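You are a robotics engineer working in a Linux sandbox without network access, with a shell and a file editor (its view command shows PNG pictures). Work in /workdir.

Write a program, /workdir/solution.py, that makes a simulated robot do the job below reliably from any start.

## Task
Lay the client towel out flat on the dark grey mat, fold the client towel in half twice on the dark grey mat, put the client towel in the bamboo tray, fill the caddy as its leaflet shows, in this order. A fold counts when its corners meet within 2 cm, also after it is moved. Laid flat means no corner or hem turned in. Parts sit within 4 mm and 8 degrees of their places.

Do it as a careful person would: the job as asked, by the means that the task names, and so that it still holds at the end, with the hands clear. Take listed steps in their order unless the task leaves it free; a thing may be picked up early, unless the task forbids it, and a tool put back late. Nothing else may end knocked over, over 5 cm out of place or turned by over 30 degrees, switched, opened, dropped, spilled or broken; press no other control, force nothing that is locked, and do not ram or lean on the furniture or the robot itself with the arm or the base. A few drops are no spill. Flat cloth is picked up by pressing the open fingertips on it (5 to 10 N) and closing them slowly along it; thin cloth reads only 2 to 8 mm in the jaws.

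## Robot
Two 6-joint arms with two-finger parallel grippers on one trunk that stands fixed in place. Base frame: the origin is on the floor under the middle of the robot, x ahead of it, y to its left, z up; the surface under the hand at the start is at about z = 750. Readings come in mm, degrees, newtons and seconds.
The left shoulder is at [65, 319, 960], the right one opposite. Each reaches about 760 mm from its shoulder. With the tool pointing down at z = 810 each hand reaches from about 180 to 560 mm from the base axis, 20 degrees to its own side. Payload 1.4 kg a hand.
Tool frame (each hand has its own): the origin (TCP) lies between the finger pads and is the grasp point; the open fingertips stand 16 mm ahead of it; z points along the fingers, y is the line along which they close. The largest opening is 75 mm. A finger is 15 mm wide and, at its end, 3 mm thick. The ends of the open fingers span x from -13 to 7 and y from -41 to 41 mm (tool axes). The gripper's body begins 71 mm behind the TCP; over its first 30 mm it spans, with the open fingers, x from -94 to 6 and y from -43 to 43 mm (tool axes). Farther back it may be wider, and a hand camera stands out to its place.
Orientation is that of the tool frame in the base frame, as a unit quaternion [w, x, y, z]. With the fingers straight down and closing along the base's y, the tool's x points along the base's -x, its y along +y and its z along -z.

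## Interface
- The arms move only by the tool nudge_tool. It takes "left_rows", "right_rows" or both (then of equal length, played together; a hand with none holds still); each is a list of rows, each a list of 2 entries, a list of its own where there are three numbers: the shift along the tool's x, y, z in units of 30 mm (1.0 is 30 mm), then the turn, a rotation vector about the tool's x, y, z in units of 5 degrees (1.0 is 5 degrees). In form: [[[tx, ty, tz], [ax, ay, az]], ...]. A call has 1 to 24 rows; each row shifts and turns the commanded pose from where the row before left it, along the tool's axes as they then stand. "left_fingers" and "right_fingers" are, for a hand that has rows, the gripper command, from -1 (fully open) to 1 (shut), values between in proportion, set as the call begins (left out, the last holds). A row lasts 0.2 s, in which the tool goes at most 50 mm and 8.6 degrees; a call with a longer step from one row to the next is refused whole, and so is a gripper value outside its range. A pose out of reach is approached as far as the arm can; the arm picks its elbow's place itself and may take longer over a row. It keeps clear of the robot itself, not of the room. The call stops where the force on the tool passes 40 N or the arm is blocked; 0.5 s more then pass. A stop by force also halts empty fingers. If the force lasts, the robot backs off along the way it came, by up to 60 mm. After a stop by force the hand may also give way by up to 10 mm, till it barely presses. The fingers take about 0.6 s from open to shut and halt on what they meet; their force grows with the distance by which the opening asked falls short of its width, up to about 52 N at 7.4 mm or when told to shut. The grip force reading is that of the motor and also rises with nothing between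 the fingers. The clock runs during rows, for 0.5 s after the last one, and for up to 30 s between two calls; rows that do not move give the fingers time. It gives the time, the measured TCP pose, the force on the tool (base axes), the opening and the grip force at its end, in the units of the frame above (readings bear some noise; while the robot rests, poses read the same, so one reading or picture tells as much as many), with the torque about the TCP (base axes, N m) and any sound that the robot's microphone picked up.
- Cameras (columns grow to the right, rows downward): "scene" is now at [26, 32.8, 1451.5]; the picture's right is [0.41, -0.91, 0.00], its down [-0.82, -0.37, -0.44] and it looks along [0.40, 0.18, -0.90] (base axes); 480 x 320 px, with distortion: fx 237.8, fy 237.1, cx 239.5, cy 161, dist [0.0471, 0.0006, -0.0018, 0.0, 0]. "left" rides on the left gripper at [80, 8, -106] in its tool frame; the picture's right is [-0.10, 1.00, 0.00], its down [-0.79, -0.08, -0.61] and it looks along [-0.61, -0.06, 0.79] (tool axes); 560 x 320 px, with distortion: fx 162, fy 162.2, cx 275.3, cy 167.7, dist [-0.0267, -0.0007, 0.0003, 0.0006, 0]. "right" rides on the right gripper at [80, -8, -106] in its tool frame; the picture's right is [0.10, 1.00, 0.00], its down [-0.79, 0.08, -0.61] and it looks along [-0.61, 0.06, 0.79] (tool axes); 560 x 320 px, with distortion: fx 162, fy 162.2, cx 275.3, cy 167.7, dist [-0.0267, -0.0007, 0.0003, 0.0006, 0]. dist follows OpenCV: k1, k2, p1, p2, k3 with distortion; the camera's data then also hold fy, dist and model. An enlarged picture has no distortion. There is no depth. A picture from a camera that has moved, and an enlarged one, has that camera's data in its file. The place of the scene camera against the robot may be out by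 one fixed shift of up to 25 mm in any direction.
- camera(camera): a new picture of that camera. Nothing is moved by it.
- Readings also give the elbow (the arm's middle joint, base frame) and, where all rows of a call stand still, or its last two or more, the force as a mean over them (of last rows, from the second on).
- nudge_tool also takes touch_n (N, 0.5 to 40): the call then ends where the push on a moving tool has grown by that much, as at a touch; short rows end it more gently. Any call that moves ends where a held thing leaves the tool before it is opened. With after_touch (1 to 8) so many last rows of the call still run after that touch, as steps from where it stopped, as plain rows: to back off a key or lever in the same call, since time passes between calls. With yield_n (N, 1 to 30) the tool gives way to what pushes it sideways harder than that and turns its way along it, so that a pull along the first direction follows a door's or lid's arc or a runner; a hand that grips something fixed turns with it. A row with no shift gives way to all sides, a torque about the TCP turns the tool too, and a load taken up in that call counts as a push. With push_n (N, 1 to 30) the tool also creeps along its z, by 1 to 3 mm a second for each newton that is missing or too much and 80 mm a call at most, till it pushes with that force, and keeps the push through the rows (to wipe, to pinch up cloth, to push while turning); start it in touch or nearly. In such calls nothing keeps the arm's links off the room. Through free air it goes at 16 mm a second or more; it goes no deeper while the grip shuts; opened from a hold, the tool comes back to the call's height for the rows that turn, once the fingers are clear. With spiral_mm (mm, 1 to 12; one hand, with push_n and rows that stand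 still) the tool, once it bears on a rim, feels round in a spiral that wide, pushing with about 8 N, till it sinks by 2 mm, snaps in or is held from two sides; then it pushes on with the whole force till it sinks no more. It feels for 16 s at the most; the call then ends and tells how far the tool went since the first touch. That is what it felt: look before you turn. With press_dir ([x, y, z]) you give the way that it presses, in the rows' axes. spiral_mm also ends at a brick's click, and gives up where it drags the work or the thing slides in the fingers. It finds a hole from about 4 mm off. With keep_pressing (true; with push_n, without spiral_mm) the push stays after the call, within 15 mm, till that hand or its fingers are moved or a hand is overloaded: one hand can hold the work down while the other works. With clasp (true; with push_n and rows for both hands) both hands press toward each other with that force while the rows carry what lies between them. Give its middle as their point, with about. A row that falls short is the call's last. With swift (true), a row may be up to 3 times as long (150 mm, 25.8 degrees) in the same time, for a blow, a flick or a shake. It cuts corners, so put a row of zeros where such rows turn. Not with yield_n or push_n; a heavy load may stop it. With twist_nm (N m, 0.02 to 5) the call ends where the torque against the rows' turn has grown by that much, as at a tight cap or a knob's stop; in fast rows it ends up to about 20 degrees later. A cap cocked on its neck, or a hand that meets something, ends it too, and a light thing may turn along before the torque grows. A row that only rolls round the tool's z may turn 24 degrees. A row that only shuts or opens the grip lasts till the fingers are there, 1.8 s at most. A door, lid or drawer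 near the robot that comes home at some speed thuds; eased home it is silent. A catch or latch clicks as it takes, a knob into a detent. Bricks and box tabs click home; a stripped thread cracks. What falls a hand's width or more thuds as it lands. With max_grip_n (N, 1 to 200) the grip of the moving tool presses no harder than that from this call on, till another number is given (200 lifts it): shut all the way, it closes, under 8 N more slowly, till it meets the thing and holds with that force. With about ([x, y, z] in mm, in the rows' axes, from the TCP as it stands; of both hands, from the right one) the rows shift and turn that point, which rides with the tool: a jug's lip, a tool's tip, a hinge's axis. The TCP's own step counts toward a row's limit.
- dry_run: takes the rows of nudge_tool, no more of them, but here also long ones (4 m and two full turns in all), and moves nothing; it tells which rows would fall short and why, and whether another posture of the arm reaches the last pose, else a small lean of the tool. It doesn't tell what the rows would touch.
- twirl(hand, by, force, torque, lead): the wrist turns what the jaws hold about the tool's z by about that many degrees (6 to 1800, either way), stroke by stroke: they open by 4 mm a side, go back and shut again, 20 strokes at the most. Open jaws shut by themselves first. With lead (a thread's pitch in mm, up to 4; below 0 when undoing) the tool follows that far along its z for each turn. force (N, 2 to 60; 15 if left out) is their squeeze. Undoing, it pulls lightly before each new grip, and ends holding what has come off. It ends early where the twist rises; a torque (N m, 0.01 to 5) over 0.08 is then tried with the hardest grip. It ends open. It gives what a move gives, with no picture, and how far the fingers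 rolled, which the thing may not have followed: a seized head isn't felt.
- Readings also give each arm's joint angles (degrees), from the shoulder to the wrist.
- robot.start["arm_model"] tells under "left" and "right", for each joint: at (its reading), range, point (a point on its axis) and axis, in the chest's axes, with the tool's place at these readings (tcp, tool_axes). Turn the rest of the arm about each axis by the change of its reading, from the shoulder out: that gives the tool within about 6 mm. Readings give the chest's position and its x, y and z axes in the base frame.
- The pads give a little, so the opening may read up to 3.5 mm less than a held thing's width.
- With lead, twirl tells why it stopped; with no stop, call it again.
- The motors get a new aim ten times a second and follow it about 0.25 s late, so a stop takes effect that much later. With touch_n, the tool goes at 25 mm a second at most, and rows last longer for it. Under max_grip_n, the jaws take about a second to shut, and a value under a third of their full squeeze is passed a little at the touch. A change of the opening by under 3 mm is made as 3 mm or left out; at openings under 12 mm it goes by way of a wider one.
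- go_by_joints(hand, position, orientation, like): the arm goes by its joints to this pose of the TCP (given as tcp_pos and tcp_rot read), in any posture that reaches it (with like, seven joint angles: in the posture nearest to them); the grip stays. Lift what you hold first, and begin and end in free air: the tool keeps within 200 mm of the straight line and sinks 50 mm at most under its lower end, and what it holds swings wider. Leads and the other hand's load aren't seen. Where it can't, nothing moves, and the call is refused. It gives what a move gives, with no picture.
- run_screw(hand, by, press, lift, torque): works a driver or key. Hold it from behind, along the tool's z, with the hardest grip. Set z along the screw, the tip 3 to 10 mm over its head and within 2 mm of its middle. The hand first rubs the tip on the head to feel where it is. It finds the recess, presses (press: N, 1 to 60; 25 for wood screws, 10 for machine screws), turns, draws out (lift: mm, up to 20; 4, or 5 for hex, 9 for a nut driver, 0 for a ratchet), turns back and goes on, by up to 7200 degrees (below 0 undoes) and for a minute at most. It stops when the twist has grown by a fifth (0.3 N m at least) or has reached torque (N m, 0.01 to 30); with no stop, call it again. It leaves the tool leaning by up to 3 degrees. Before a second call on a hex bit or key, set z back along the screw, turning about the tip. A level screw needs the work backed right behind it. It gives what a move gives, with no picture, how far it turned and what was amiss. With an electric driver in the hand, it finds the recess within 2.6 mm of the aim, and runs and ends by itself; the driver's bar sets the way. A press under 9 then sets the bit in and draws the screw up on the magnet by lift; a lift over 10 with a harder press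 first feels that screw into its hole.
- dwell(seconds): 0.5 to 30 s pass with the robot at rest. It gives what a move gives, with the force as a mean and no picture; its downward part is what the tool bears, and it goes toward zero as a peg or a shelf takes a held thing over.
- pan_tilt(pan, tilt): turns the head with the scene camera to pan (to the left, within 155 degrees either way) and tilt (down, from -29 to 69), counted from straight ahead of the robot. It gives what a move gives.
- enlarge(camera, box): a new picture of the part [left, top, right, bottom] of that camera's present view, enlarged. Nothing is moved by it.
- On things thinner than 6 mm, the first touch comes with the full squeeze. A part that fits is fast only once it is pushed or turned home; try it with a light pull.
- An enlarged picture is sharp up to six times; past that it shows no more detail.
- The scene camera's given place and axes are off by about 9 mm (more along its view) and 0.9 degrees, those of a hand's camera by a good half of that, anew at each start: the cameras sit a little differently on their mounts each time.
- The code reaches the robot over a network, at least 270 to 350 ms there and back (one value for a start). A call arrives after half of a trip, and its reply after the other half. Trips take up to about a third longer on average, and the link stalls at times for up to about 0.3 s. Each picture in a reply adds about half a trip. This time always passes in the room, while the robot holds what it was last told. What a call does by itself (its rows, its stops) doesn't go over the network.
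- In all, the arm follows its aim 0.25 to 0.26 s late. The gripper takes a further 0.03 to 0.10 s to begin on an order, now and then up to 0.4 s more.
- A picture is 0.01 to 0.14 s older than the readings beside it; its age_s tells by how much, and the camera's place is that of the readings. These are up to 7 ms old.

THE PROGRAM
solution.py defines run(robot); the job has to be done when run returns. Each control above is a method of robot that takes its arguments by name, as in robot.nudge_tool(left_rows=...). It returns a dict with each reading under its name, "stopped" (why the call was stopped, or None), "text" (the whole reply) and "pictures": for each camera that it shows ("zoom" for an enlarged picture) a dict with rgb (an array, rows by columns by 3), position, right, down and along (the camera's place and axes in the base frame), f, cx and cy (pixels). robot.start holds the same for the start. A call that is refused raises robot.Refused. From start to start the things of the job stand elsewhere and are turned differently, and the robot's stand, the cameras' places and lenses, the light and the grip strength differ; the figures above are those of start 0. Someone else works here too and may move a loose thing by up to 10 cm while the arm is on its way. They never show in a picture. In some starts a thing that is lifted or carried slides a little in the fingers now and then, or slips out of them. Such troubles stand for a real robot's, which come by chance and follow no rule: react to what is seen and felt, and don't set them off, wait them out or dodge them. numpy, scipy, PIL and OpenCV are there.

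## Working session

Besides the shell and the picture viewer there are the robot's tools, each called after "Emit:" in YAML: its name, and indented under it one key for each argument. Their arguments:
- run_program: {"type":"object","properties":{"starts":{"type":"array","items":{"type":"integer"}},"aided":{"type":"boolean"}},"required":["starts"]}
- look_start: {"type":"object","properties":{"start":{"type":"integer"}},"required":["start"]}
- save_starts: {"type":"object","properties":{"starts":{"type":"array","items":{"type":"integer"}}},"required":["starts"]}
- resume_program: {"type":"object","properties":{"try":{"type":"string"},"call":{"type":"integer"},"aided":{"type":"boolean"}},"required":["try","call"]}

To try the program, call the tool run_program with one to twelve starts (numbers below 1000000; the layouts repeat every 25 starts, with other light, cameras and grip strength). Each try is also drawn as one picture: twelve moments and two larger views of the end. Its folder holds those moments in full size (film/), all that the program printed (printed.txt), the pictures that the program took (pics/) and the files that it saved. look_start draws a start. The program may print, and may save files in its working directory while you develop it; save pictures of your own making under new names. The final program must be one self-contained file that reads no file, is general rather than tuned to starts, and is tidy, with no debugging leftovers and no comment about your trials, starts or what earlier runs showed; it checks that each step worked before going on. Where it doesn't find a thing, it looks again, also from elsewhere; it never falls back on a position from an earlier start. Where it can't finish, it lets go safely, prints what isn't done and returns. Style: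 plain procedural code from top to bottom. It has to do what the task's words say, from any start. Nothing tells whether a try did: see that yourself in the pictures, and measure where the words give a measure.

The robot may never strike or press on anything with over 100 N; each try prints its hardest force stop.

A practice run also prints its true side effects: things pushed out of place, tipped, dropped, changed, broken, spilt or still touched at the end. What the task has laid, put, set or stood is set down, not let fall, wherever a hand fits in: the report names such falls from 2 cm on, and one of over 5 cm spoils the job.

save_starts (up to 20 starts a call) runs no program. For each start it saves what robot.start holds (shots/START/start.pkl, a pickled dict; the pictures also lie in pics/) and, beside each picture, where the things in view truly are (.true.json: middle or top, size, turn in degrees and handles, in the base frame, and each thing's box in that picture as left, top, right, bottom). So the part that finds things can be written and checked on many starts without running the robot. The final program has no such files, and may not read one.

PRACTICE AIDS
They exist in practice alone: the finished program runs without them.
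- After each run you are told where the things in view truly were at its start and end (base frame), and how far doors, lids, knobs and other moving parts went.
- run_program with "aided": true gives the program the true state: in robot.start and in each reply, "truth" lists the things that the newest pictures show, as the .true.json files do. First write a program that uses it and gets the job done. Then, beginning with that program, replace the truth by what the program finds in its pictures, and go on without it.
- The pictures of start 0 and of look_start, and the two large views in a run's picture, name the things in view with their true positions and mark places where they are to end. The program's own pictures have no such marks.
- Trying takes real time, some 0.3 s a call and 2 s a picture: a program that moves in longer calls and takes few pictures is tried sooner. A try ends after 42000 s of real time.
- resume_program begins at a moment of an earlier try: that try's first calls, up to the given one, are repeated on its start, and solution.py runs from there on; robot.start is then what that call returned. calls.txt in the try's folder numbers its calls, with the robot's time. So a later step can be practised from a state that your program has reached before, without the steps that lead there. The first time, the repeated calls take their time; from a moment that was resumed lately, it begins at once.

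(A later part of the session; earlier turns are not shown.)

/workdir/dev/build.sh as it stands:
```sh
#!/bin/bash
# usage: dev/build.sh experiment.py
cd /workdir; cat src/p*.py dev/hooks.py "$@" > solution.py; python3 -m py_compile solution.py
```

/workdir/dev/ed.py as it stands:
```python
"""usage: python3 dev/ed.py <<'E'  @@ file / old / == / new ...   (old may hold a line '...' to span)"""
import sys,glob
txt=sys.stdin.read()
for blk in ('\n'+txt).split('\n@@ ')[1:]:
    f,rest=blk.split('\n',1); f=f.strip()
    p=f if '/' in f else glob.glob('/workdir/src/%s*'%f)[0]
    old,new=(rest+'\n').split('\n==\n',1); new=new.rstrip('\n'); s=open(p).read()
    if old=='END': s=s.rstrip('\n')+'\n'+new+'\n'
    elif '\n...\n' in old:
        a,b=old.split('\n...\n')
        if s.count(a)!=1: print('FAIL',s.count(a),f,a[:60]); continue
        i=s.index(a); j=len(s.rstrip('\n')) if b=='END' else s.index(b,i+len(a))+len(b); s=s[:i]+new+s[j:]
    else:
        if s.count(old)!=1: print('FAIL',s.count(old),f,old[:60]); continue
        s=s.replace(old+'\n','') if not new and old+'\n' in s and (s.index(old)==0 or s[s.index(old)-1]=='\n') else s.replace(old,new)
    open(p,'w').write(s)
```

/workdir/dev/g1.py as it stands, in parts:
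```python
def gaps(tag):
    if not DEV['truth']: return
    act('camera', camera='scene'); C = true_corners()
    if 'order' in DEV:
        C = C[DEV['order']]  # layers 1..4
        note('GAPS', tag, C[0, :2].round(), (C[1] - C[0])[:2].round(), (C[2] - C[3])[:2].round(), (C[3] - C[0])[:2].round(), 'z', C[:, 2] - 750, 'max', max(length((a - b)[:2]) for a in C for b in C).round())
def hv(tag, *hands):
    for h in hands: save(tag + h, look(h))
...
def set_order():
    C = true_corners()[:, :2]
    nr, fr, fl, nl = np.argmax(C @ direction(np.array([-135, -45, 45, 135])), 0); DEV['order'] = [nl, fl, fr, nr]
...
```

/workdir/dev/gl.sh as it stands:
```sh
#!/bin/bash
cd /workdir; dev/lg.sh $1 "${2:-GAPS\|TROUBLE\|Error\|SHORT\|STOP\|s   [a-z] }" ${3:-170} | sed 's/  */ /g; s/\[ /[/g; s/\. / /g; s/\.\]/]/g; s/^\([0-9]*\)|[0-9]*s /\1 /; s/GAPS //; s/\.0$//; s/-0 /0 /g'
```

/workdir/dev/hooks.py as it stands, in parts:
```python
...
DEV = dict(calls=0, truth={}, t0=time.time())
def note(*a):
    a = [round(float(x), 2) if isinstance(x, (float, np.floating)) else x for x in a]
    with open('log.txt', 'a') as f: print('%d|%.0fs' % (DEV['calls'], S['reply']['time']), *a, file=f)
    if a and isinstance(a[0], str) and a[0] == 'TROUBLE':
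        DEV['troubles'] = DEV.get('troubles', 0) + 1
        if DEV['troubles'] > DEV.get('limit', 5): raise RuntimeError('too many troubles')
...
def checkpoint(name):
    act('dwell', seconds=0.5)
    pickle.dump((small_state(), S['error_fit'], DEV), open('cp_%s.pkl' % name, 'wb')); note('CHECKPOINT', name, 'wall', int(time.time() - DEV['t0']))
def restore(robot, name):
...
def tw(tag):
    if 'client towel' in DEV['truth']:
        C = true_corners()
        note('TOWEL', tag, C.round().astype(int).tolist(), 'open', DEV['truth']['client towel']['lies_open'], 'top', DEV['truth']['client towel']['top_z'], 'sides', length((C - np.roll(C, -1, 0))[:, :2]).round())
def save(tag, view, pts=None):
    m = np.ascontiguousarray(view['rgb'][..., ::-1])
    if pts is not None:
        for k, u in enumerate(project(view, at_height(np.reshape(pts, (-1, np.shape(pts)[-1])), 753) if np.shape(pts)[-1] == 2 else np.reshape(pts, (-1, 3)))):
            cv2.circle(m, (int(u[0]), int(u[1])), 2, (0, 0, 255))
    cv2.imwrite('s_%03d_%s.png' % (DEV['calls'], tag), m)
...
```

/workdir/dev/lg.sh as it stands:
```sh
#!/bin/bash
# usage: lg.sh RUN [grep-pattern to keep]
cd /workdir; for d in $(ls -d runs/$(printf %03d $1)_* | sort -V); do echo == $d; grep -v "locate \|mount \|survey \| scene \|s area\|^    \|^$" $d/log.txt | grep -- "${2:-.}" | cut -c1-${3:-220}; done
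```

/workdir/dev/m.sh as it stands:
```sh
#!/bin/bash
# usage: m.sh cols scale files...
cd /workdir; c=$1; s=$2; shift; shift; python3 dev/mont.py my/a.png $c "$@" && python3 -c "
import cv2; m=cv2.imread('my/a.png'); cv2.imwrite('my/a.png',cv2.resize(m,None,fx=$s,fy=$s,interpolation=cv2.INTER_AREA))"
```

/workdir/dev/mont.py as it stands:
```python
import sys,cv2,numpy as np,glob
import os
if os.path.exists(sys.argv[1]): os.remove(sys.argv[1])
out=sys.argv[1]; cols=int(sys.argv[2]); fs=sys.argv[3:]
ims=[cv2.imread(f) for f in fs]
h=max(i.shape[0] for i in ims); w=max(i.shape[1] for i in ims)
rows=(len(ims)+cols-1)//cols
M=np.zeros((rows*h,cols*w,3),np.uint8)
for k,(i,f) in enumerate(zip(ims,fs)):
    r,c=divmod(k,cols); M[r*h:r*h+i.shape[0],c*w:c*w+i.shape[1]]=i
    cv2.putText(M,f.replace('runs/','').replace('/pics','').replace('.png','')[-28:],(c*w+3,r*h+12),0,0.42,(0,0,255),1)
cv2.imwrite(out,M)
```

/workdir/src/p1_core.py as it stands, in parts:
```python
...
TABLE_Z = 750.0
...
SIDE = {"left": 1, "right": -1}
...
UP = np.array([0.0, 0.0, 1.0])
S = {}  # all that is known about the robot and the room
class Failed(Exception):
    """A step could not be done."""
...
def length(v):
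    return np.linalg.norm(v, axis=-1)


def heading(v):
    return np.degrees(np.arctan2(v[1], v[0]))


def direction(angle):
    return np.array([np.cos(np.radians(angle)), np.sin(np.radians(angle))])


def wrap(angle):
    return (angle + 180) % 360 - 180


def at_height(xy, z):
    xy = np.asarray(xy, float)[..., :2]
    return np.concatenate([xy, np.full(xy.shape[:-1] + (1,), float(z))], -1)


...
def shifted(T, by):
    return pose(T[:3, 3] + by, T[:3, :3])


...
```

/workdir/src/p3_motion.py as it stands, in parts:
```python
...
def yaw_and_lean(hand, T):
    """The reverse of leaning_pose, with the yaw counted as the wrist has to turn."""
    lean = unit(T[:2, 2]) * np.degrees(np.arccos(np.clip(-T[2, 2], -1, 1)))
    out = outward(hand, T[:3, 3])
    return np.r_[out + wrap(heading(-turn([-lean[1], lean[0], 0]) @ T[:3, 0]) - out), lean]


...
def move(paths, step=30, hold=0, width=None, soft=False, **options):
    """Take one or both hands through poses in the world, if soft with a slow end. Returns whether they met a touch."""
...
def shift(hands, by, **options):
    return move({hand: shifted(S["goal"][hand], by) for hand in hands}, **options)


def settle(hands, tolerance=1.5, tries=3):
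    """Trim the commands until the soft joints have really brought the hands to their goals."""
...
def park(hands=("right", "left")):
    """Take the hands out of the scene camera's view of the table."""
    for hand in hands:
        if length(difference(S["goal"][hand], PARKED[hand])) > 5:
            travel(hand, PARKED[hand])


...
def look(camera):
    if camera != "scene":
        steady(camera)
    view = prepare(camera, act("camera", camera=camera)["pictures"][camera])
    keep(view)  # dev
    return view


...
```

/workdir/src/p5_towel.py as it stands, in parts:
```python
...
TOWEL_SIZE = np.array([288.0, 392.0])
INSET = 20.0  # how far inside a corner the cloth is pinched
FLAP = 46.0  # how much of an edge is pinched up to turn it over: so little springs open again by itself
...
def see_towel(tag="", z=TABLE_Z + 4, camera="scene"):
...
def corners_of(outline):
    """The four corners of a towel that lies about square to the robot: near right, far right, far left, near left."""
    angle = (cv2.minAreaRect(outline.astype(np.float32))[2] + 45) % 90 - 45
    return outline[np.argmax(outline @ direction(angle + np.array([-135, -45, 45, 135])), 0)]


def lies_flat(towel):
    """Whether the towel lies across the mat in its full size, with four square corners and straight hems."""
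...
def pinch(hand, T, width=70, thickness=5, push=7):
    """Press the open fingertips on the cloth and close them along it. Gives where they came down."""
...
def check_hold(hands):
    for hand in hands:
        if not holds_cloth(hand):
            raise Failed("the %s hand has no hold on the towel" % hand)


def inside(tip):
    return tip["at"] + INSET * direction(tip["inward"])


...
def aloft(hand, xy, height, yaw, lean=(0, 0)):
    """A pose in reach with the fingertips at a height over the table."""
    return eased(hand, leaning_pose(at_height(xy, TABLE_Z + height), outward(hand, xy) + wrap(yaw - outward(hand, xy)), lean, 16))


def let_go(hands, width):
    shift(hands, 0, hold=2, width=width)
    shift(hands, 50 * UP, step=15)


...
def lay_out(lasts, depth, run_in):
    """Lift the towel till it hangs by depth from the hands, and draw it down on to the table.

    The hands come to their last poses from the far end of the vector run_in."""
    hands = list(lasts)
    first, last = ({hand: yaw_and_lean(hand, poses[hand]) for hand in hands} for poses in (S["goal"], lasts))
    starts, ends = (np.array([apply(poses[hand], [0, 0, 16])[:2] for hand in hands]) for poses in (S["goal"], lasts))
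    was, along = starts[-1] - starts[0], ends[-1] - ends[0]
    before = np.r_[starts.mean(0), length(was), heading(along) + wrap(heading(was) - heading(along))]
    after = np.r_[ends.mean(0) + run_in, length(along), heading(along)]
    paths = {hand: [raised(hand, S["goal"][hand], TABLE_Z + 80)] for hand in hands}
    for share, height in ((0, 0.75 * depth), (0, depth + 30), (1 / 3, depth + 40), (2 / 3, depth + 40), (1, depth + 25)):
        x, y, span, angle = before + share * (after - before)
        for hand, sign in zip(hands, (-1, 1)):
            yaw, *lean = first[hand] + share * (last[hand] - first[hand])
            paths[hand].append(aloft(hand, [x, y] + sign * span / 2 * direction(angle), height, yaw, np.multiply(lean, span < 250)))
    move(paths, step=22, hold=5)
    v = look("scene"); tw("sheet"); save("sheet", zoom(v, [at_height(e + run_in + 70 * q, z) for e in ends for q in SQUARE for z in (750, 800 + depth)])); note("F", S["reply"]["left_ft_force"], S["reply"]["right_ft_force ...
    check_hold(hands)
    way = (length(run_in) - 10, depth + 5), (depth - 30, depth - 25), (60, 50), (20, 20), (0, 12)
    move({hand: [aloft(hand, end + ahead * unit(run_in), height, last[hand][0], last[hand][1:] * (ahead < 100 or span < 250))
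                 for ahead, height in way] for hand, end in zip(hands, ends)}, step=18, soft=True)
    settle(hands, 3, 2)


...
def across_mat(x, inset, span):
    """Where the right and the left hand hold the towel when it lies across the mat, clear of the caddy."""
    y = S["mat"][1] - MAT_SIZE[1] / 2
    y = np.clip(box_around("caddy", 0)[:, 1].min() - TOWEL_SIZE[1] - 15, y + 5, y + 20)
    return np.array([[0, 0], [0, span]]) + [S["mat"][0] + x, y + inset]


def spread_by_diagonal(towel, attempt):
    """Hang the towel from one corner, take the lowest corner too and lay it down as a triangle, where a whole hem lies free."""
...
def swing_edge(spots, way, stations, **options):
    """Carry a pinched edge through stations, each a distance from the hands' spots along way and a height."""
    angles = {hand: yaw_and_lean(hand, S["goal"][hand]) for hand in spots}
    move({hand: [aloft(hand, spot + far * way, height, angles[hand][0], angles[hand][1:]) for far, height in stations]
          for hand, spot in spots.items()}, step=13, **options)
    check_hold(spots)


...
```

View /workdir/my/a.png

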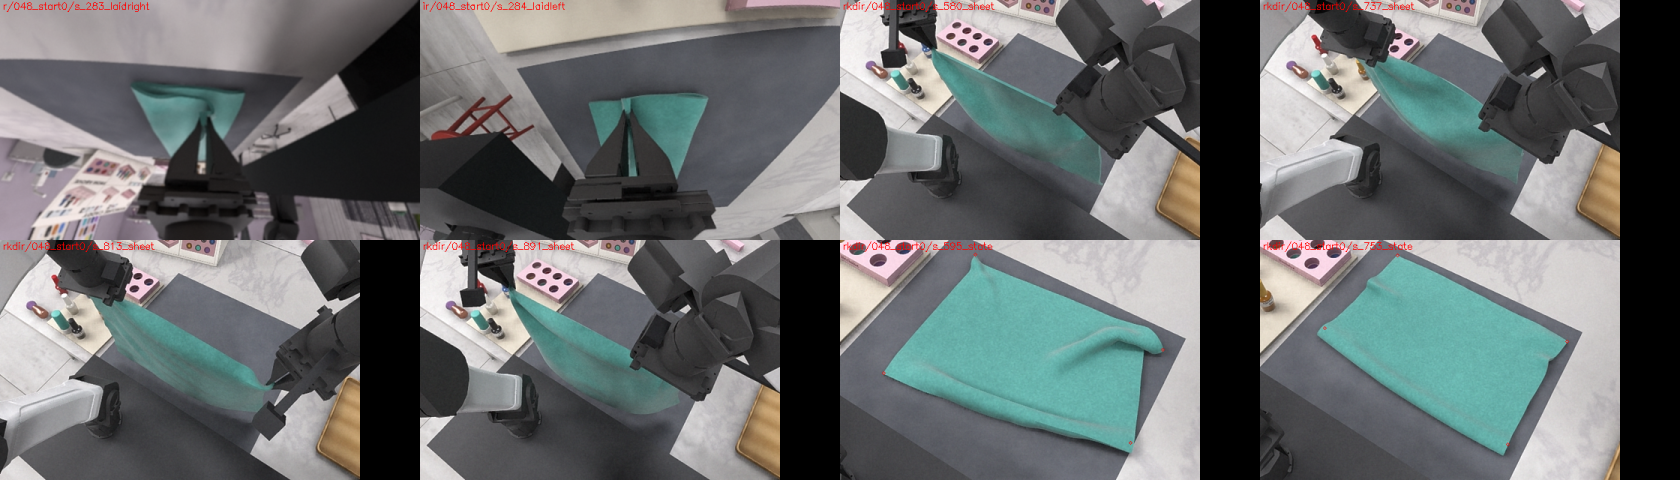

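```bash
cd /workdir && python3 dev/ed.py <<'E'
@@ p5
def take_both(points, yaws, ends, width=70, freedom=90):
...
def fingertips(hand):
==
def fingertips(hand):
@@ p5
def smooth_down(lasts, width, pull):
...
def lay_out(lasts, depth, run_in):
    """Lift the towel till it hangs by depth from the hands, and draw it down on to the table.

    The hands come to their last poses from the far end of the vector run_in."""
==
def smooth_down(lasts):
    """Set the pinched corners down and stroke the fingertips apart on them."""
    move({hand: shifted(T, UP) for hand, T in lasts.items()}, step=5, hold=1)
    let_go(list(lasts), 70)


def drop_edge(hands, way):
    """Let go of a pinched edge that is to lie along way. It leans on the leading finger while its flap swings open."""
    for width in (22, 42):
        shift(hands, at_height(-9 * way, 0), hold=1, width=width)
    if DEV.get("films"): hv("op", *hands)  # dev
    move({hand: [shifted(S["goal"][hand], at_height(far * way, rise)) for far, rise in ((25, 3), (52, 14), (52, 60))] for hand in hands}, step=9)


def lay_out(lasts, depth, run_in):
    """Lift the towel till it hangs by depth from the hands, run_in beyond their last poses, and draw it down to those."""
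@@ p5
    after = np.r_[ends.mean(0) + run_in, length(along), heading(along)]
==
    after = np.r_[ends.mean(0) + [run_in, 0], length(along), heading(along)]
@@ p5
            yaw, *lean = first[hand] + share * (last[hand] - first[hand])
...
    settle(hands, 3, 2)
==
            yaw = first[hand][0] + share * (last[hand] - first[hand])[0]
            paths[hand].append(aloft(hand, [x, y] + sign * span / 2 * direction(angle), height, yaw))
    move(paths, step=22, hold=5)
    v = look("scene"); tw("sheet"); save("sheet", v)  # dev
    check_hold(hands)
    way = (run_in - 10, depth + 5), (depth - 30, depth - 25), (60, 50), (20, 20), (0, 12)
    move({hand: [aloft(hand, end + [ahead, 0], height, last[hand][0], last[hand][1:] * (ahead < 100))
                 for ahead, height in way] for hand, end in zip(hands, ends)}, step=18, soft=True)
    settle(hands, 3, 2)
@@ p5
    lay_out({"right": right, "left": left}, 225, (250, 0))
...
def put_towel_down(trouble):
==
    lay_out({"right": right, "left": left}, 225, 250)
    smooth_down({"right": right, "left": left})


def spread_by_corners(right, left):
    """Take the towel by the two ends of a long hem and lay it out across the mat."""
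    hem = inside(left) - inside(right)
    ends = across_mat(-135, 0.7 * INSET, min(length(hem) + 15, TOWEL_SIZE[1] - 1.6 * INSET))
    plans = {hand: plan_pinch(hand, inside(tip), tip["inward"], end, wrap(90 - heading(hem)))
             for hand, tip, end in zip(("right", "left"), (right, left), ends)}
    for hand, (first, _) in plans.items():
        pinch(hand, first)
        check_hold([hand])
    lasts = {hand: last for hand, (_, last) in plans.items()}
    lay_out(lasts, 285, 315)
    smooth_down(lasts)


def far_hem_poses(right, left):
    """The poses in which the hands pinch up a ridge along the far hem, next to its corners; None if one has no room."""
    yaw = heading(left - right)
    poses = {hand: cloth_pose(hand, corner - INSET * SIDE[hand] * direction(yaw) + FLAP / 2 * direction(yaw + 90), yaw + 90 + 90 * SIDE[hand], 0)[1]
             for hand, corner in (("right", right), ("left", left))}
    return None if any(T is None for T in poses.values()) else poses


def take_edge(poses, width=FLAP - 2):
    spots = {}
    for hand, T in poses.items():
        spots[hand] = pinch(hand, T, width)
        check_hold([hand])
    return spots


def spread_by_hem(poses):
    """Take the towel by a ridge along its far hem, which leaves the corners smooth, and lay it out the other way up."""
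    spots, lasts = take_edge(poses), {}
    for hand, end in zip(poses, across_mat(-105, INSET, max(length(spots["left"] - spots["right"]), 345))):
        _, *lean = yaw_and_lean(hand, poses[hand])
        lasts[hand] = aloft(hand, end, 0, -90 * SIDE[hand], (0, lean[1]))
    lay_out(lasts, 250, 292)
    drop_edge(list(lasts), direction(180))


def put_towel_down(trouble):
@@ p5
    hem_tries, mishaps, away = 0, 0, False
==
    hem_tries, mishaps = 0, 0
@@ p5
                away = False
...
        except Failed as trouble:
==
                spread_by_diagonal(towel, mishaps)
                continue
            _, right, left, far = max(hems, key=lambda hem: hem[0] + 0.3 * hem[3])
            poses = far_hem_poses(right["at"], left["at"]) if far and towel["share"] > 0.8 else None
            if poses:
                spread_by_hem(poses)
            else:
                spread_by_corners(right, left)
        except Failed as trouble:
@@ p5
def lay_edge(spots, way, reach):
...
def fold_lengthwise(corners):
==
def lay_edge(spots, way, reach, height):
    """Bring a raised edge down to a height over the spots, from where it falls open along way."""
    swing_edge(spots, way, [(-0.45 * reach, 0.75 * reach), (-0.13 * reach, 0.43 * reach), (0, height)], soft=True)
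    settle(list(spots), 2)
    note("laid", *[fingertips(hand) - at_height(spots[hand], TABLE_Z) for hand in spots]); hv("laid", *spots)  # dev
    drop_edge(list(spots), way)


def fold_lengthwise(corners):
@@ p5
    yaw, spots = heading(far["left"] - far["right"]), {}
...
    seats = 
==
    yaw, poses = heading(far["left"] - far["right"]), far_hem_poses(**far)
    if not poses:
        raise Failed("the hands have no room at the far hem")
    spots = take_edge(poses)
    seats = 
@@ p5
FLAP / 2 - 3])
              for hand in far}, direction(yaw + 90), 100)
==
FLAP / 2])
              for hand in far}, direction(yaw + 90), 100, 16)
@@ p5
    spots = {"left": pinch("left", aloft("left", corners[0] + axes @ [64, edge + FLAP / 2], 0, yaw), FLAP + 5)}
==
    spots = take_edge({"left": aloft("left", corners[0] + axes @ [64, edge + FLAP / 2], 0, yaw)}, FLAP + 5)
@@ p5
axes[:, 1], 150)


def slide_tray
==
axes[:, 1], 150, 27)


def slide_tray
@@ p5
def plan_pinch(hand, start, yaw, end=None, rotation=0, freedom=90):
==
def plan_pinch(hand, start, yaw, end, rotation):
@@ p5
        cost, first = cloth_pose(hand, start, wish, freedom)
==
        cost, first = cloth_pose(hand, start, wish, 90)
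@@ p5
(0, None) if end is None else cloth_pose(hand, end, yaw_and_lean(hand, first)[0] + rotation, 2 * freedom)
==
cloth_pose(hand, end, yaw_and_lean(hand, first)[0] + rotation, 180)
@@ p5
def cloth_pose(hand, xy, yaw, freedom=90):
==
def cloth_pose(hand, xy, yaw, freedom):
@@ p3
follow_stop(hand, poses[:played + 1]) for
==
follow_stop(hand, poses[:played + 1], bool(reply["stopped"]) or "push_n" in options) for
@@ p3
def follow_stop(hand, aims):
==
def follow_stop(hand, aims, by_touch):
@@ p3
UP * (here[2, 3] - near[2, 3]))
==
by_touch * UP * (here[2, 3] - near[2, 3]))
@@ dev/hooks.py
    DEV['calls'] += 1
==
    DEV['calls'] += 1
    if S['reply']['time'] > DEV.get('stop', 1e9): raise RuntimeError('time is up')
E
cat > dev/r.py <<'E'
def run(robot):
    restore(robot, 'flat1'); DEV['stop'] = 1000; DEV['films'] = 1
    try:
        t = see_towel('state')
        for k in range(2):
            c = corners_of(t['outline']); spread_by_hem(far_hem_poses(c[1], c[2])); park(); t = see_towel('state'); lies_flat(t)
        set_order(); checkpoint('flat5'); fold_lengthwise(corners_of(t['outline'])); park(); t = see_towel('fold1', 755); gaps('fold1')
    except Exception:
        note(traceback.format_exc()[-600:])
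E
dev/build.sh dev/g1.py dev/r.py; sed -n '/^def fold_lengthwise/,/^def slide_tray/p' src/p5_towel.py | head -12
```

```text
def fold_lengthwise(corners):
    """Turn the far hem over on to the near one with both hands."""
    far = {"right": corners[1], "left": corners[2]}
    yaw, poses = heading(far["left"] - far["right"]), far_hem_poses(**far)
    if not poses:
        raise Failed("the hands have no room at the far hem")
    spots = take_edge(poses)
    seats = {hand: (spots[hand] - far[hand]) @ direction(yaw + np.array([0, 90])) for hand in far}
    near = lift_edge(spots, direction(yaw + 90), 100)
    note("ENDS1", seats, near); gaps("f1mid")  # dev
    yaw = heading(near["left"] - near["right"])
    axes, half = direction(yaw + np.array([0, -90])), length(far["left"] - far["right"]) / 2
```

Emit:
resume_program:
  try: "042_start0"
  call: 251
  aided: true

```text
start 0: the program ran to its end; ended at 731 s after 60 calls; force stops 0; side effects: towel tray was pushed out of place; client towel is still touched; picture: runs/049_start0/film.png
truly, at the start (base frame, mm): client towel middle [377.0, 177.0, 774.0], its own corners [[275.0, 150.0, 753.0], [400.0, 201.0, 753.0], [509.0, 234.0, 753.0], [272.0, 138.0, 753.0]], 22% lying open; dark grey mat top [380.0, 250.0, 750.0], turned -90.0 degrees; bamboo tray top [395.0, -98.0, 754.0], turned -110.0 degrees; manicure caddy middle [445.0, 593.0, 770.0], turned -92.0 degrees; base coat bottle middle [262.0, 658.0, 797.0], turned 111.0 degrees; cherry polish bottle middle [396.0, 388.0, 789.0], turned 161.0 degrees; top coat bottle middle [210.0, 575.0, 797.0], turned -2.0 degrees; nail prep bottle middle [337.0, 662.0, 797.0], turned -92.0 degrees; small oil bottle middle [247.0, 441.0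, 764.0], turned 179.0 degrees; hand cream tube middle [203.0, 621.0, 800.0], turned 87.0 degrees; nail dusting brush middle [205.0, 758.0, 765.0], turned -3.0 degrees; bamboo tray middle [395.0, -98.0, 760.0], turned -110.0 degrees; caddy board middle [345.0, 596.0, 754.0], turned -92.0 degrees
truly, at the end (base frame, mm): client towel middle [396.0, 224.0, 757.0], its own corners [[525.0, 17.0, 753.0], [524.0, 394.0, 790.0], [277.0, 432.0, 753.0], [239.0, 38.0, 765.0]], 95% lying open; dark grey mat top [380.0, 250.0, 750.0], turned -90.0 degrees; manicure caddy middle [445.0, 593.0, 770.0], turned -92.0 degrees; base coat bottle middle [262.0, 658.0, 797.0], turned 111.0 degrees; cherry polish bottle middle [301.0, 751.0, 789.0], turned -158.0 degrees; top coat bottle middle [210.0, 575.0, 797.0], turned -2.0 degrees; nail prep bottle middle [337.0, 662.0, 797.0], turned -92.0 degrees; small oil bottle middle [300.0, 560.0, 797.0], turned 2.0 degrees; hand cream tube middle [203.0, 621.0, 800.0], turned 87.0 degrees; nail dusting brush middle [205.0, 758.0, 765.0], turned -3.0 degrees; caddy board middle [345.0, 596.0, 754.0], turned -92.0 degrees; caddy leaflet middle [716.0, 613.0, 883.0], turned -78.0 degrees; bamboo tray middle [375.0, -243.0, 760.0], turned -2.0 degrees
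```

```bash
cd /workdir; dev/gl.sh 49 'GAPS\|TROUBLE\|Error\|SHORT\|STOP\|ENDS\|laid\|TOWEL s' | sed 's/, /,/g; s/TOWEL //'; cd runs/049_start0; ../../dev/m.sh 3 0.75 $(ls $PWD/s_*_{opright,opleft,state,fold1}.png | sort -V | tail -9)
```

```text
== runs/049_start0
253 state [[245,45,754],[246,438,754],[544,436,754],[530,41,753]] open 0.99 top 762.0 sides [393 298 395 285]
275 sheet [[572,36,760],[579,432,753],[584,434,1011],[584,47,1017]] open 0.14 top 1029.0 sides [396 5 387 16]
293 state [[530,23,753],[550,419,753],[257,425,754],[243,35,769]] open 1.0 top 769.0 sides [397 293 390 287]
311 STOP stopped in row 4 (right hand): the held thing left the tool; the commanded pose is now the measured onels: cannot access '/workdir/runs/049_start0/s_*_fold1.png': No such file or directory
```

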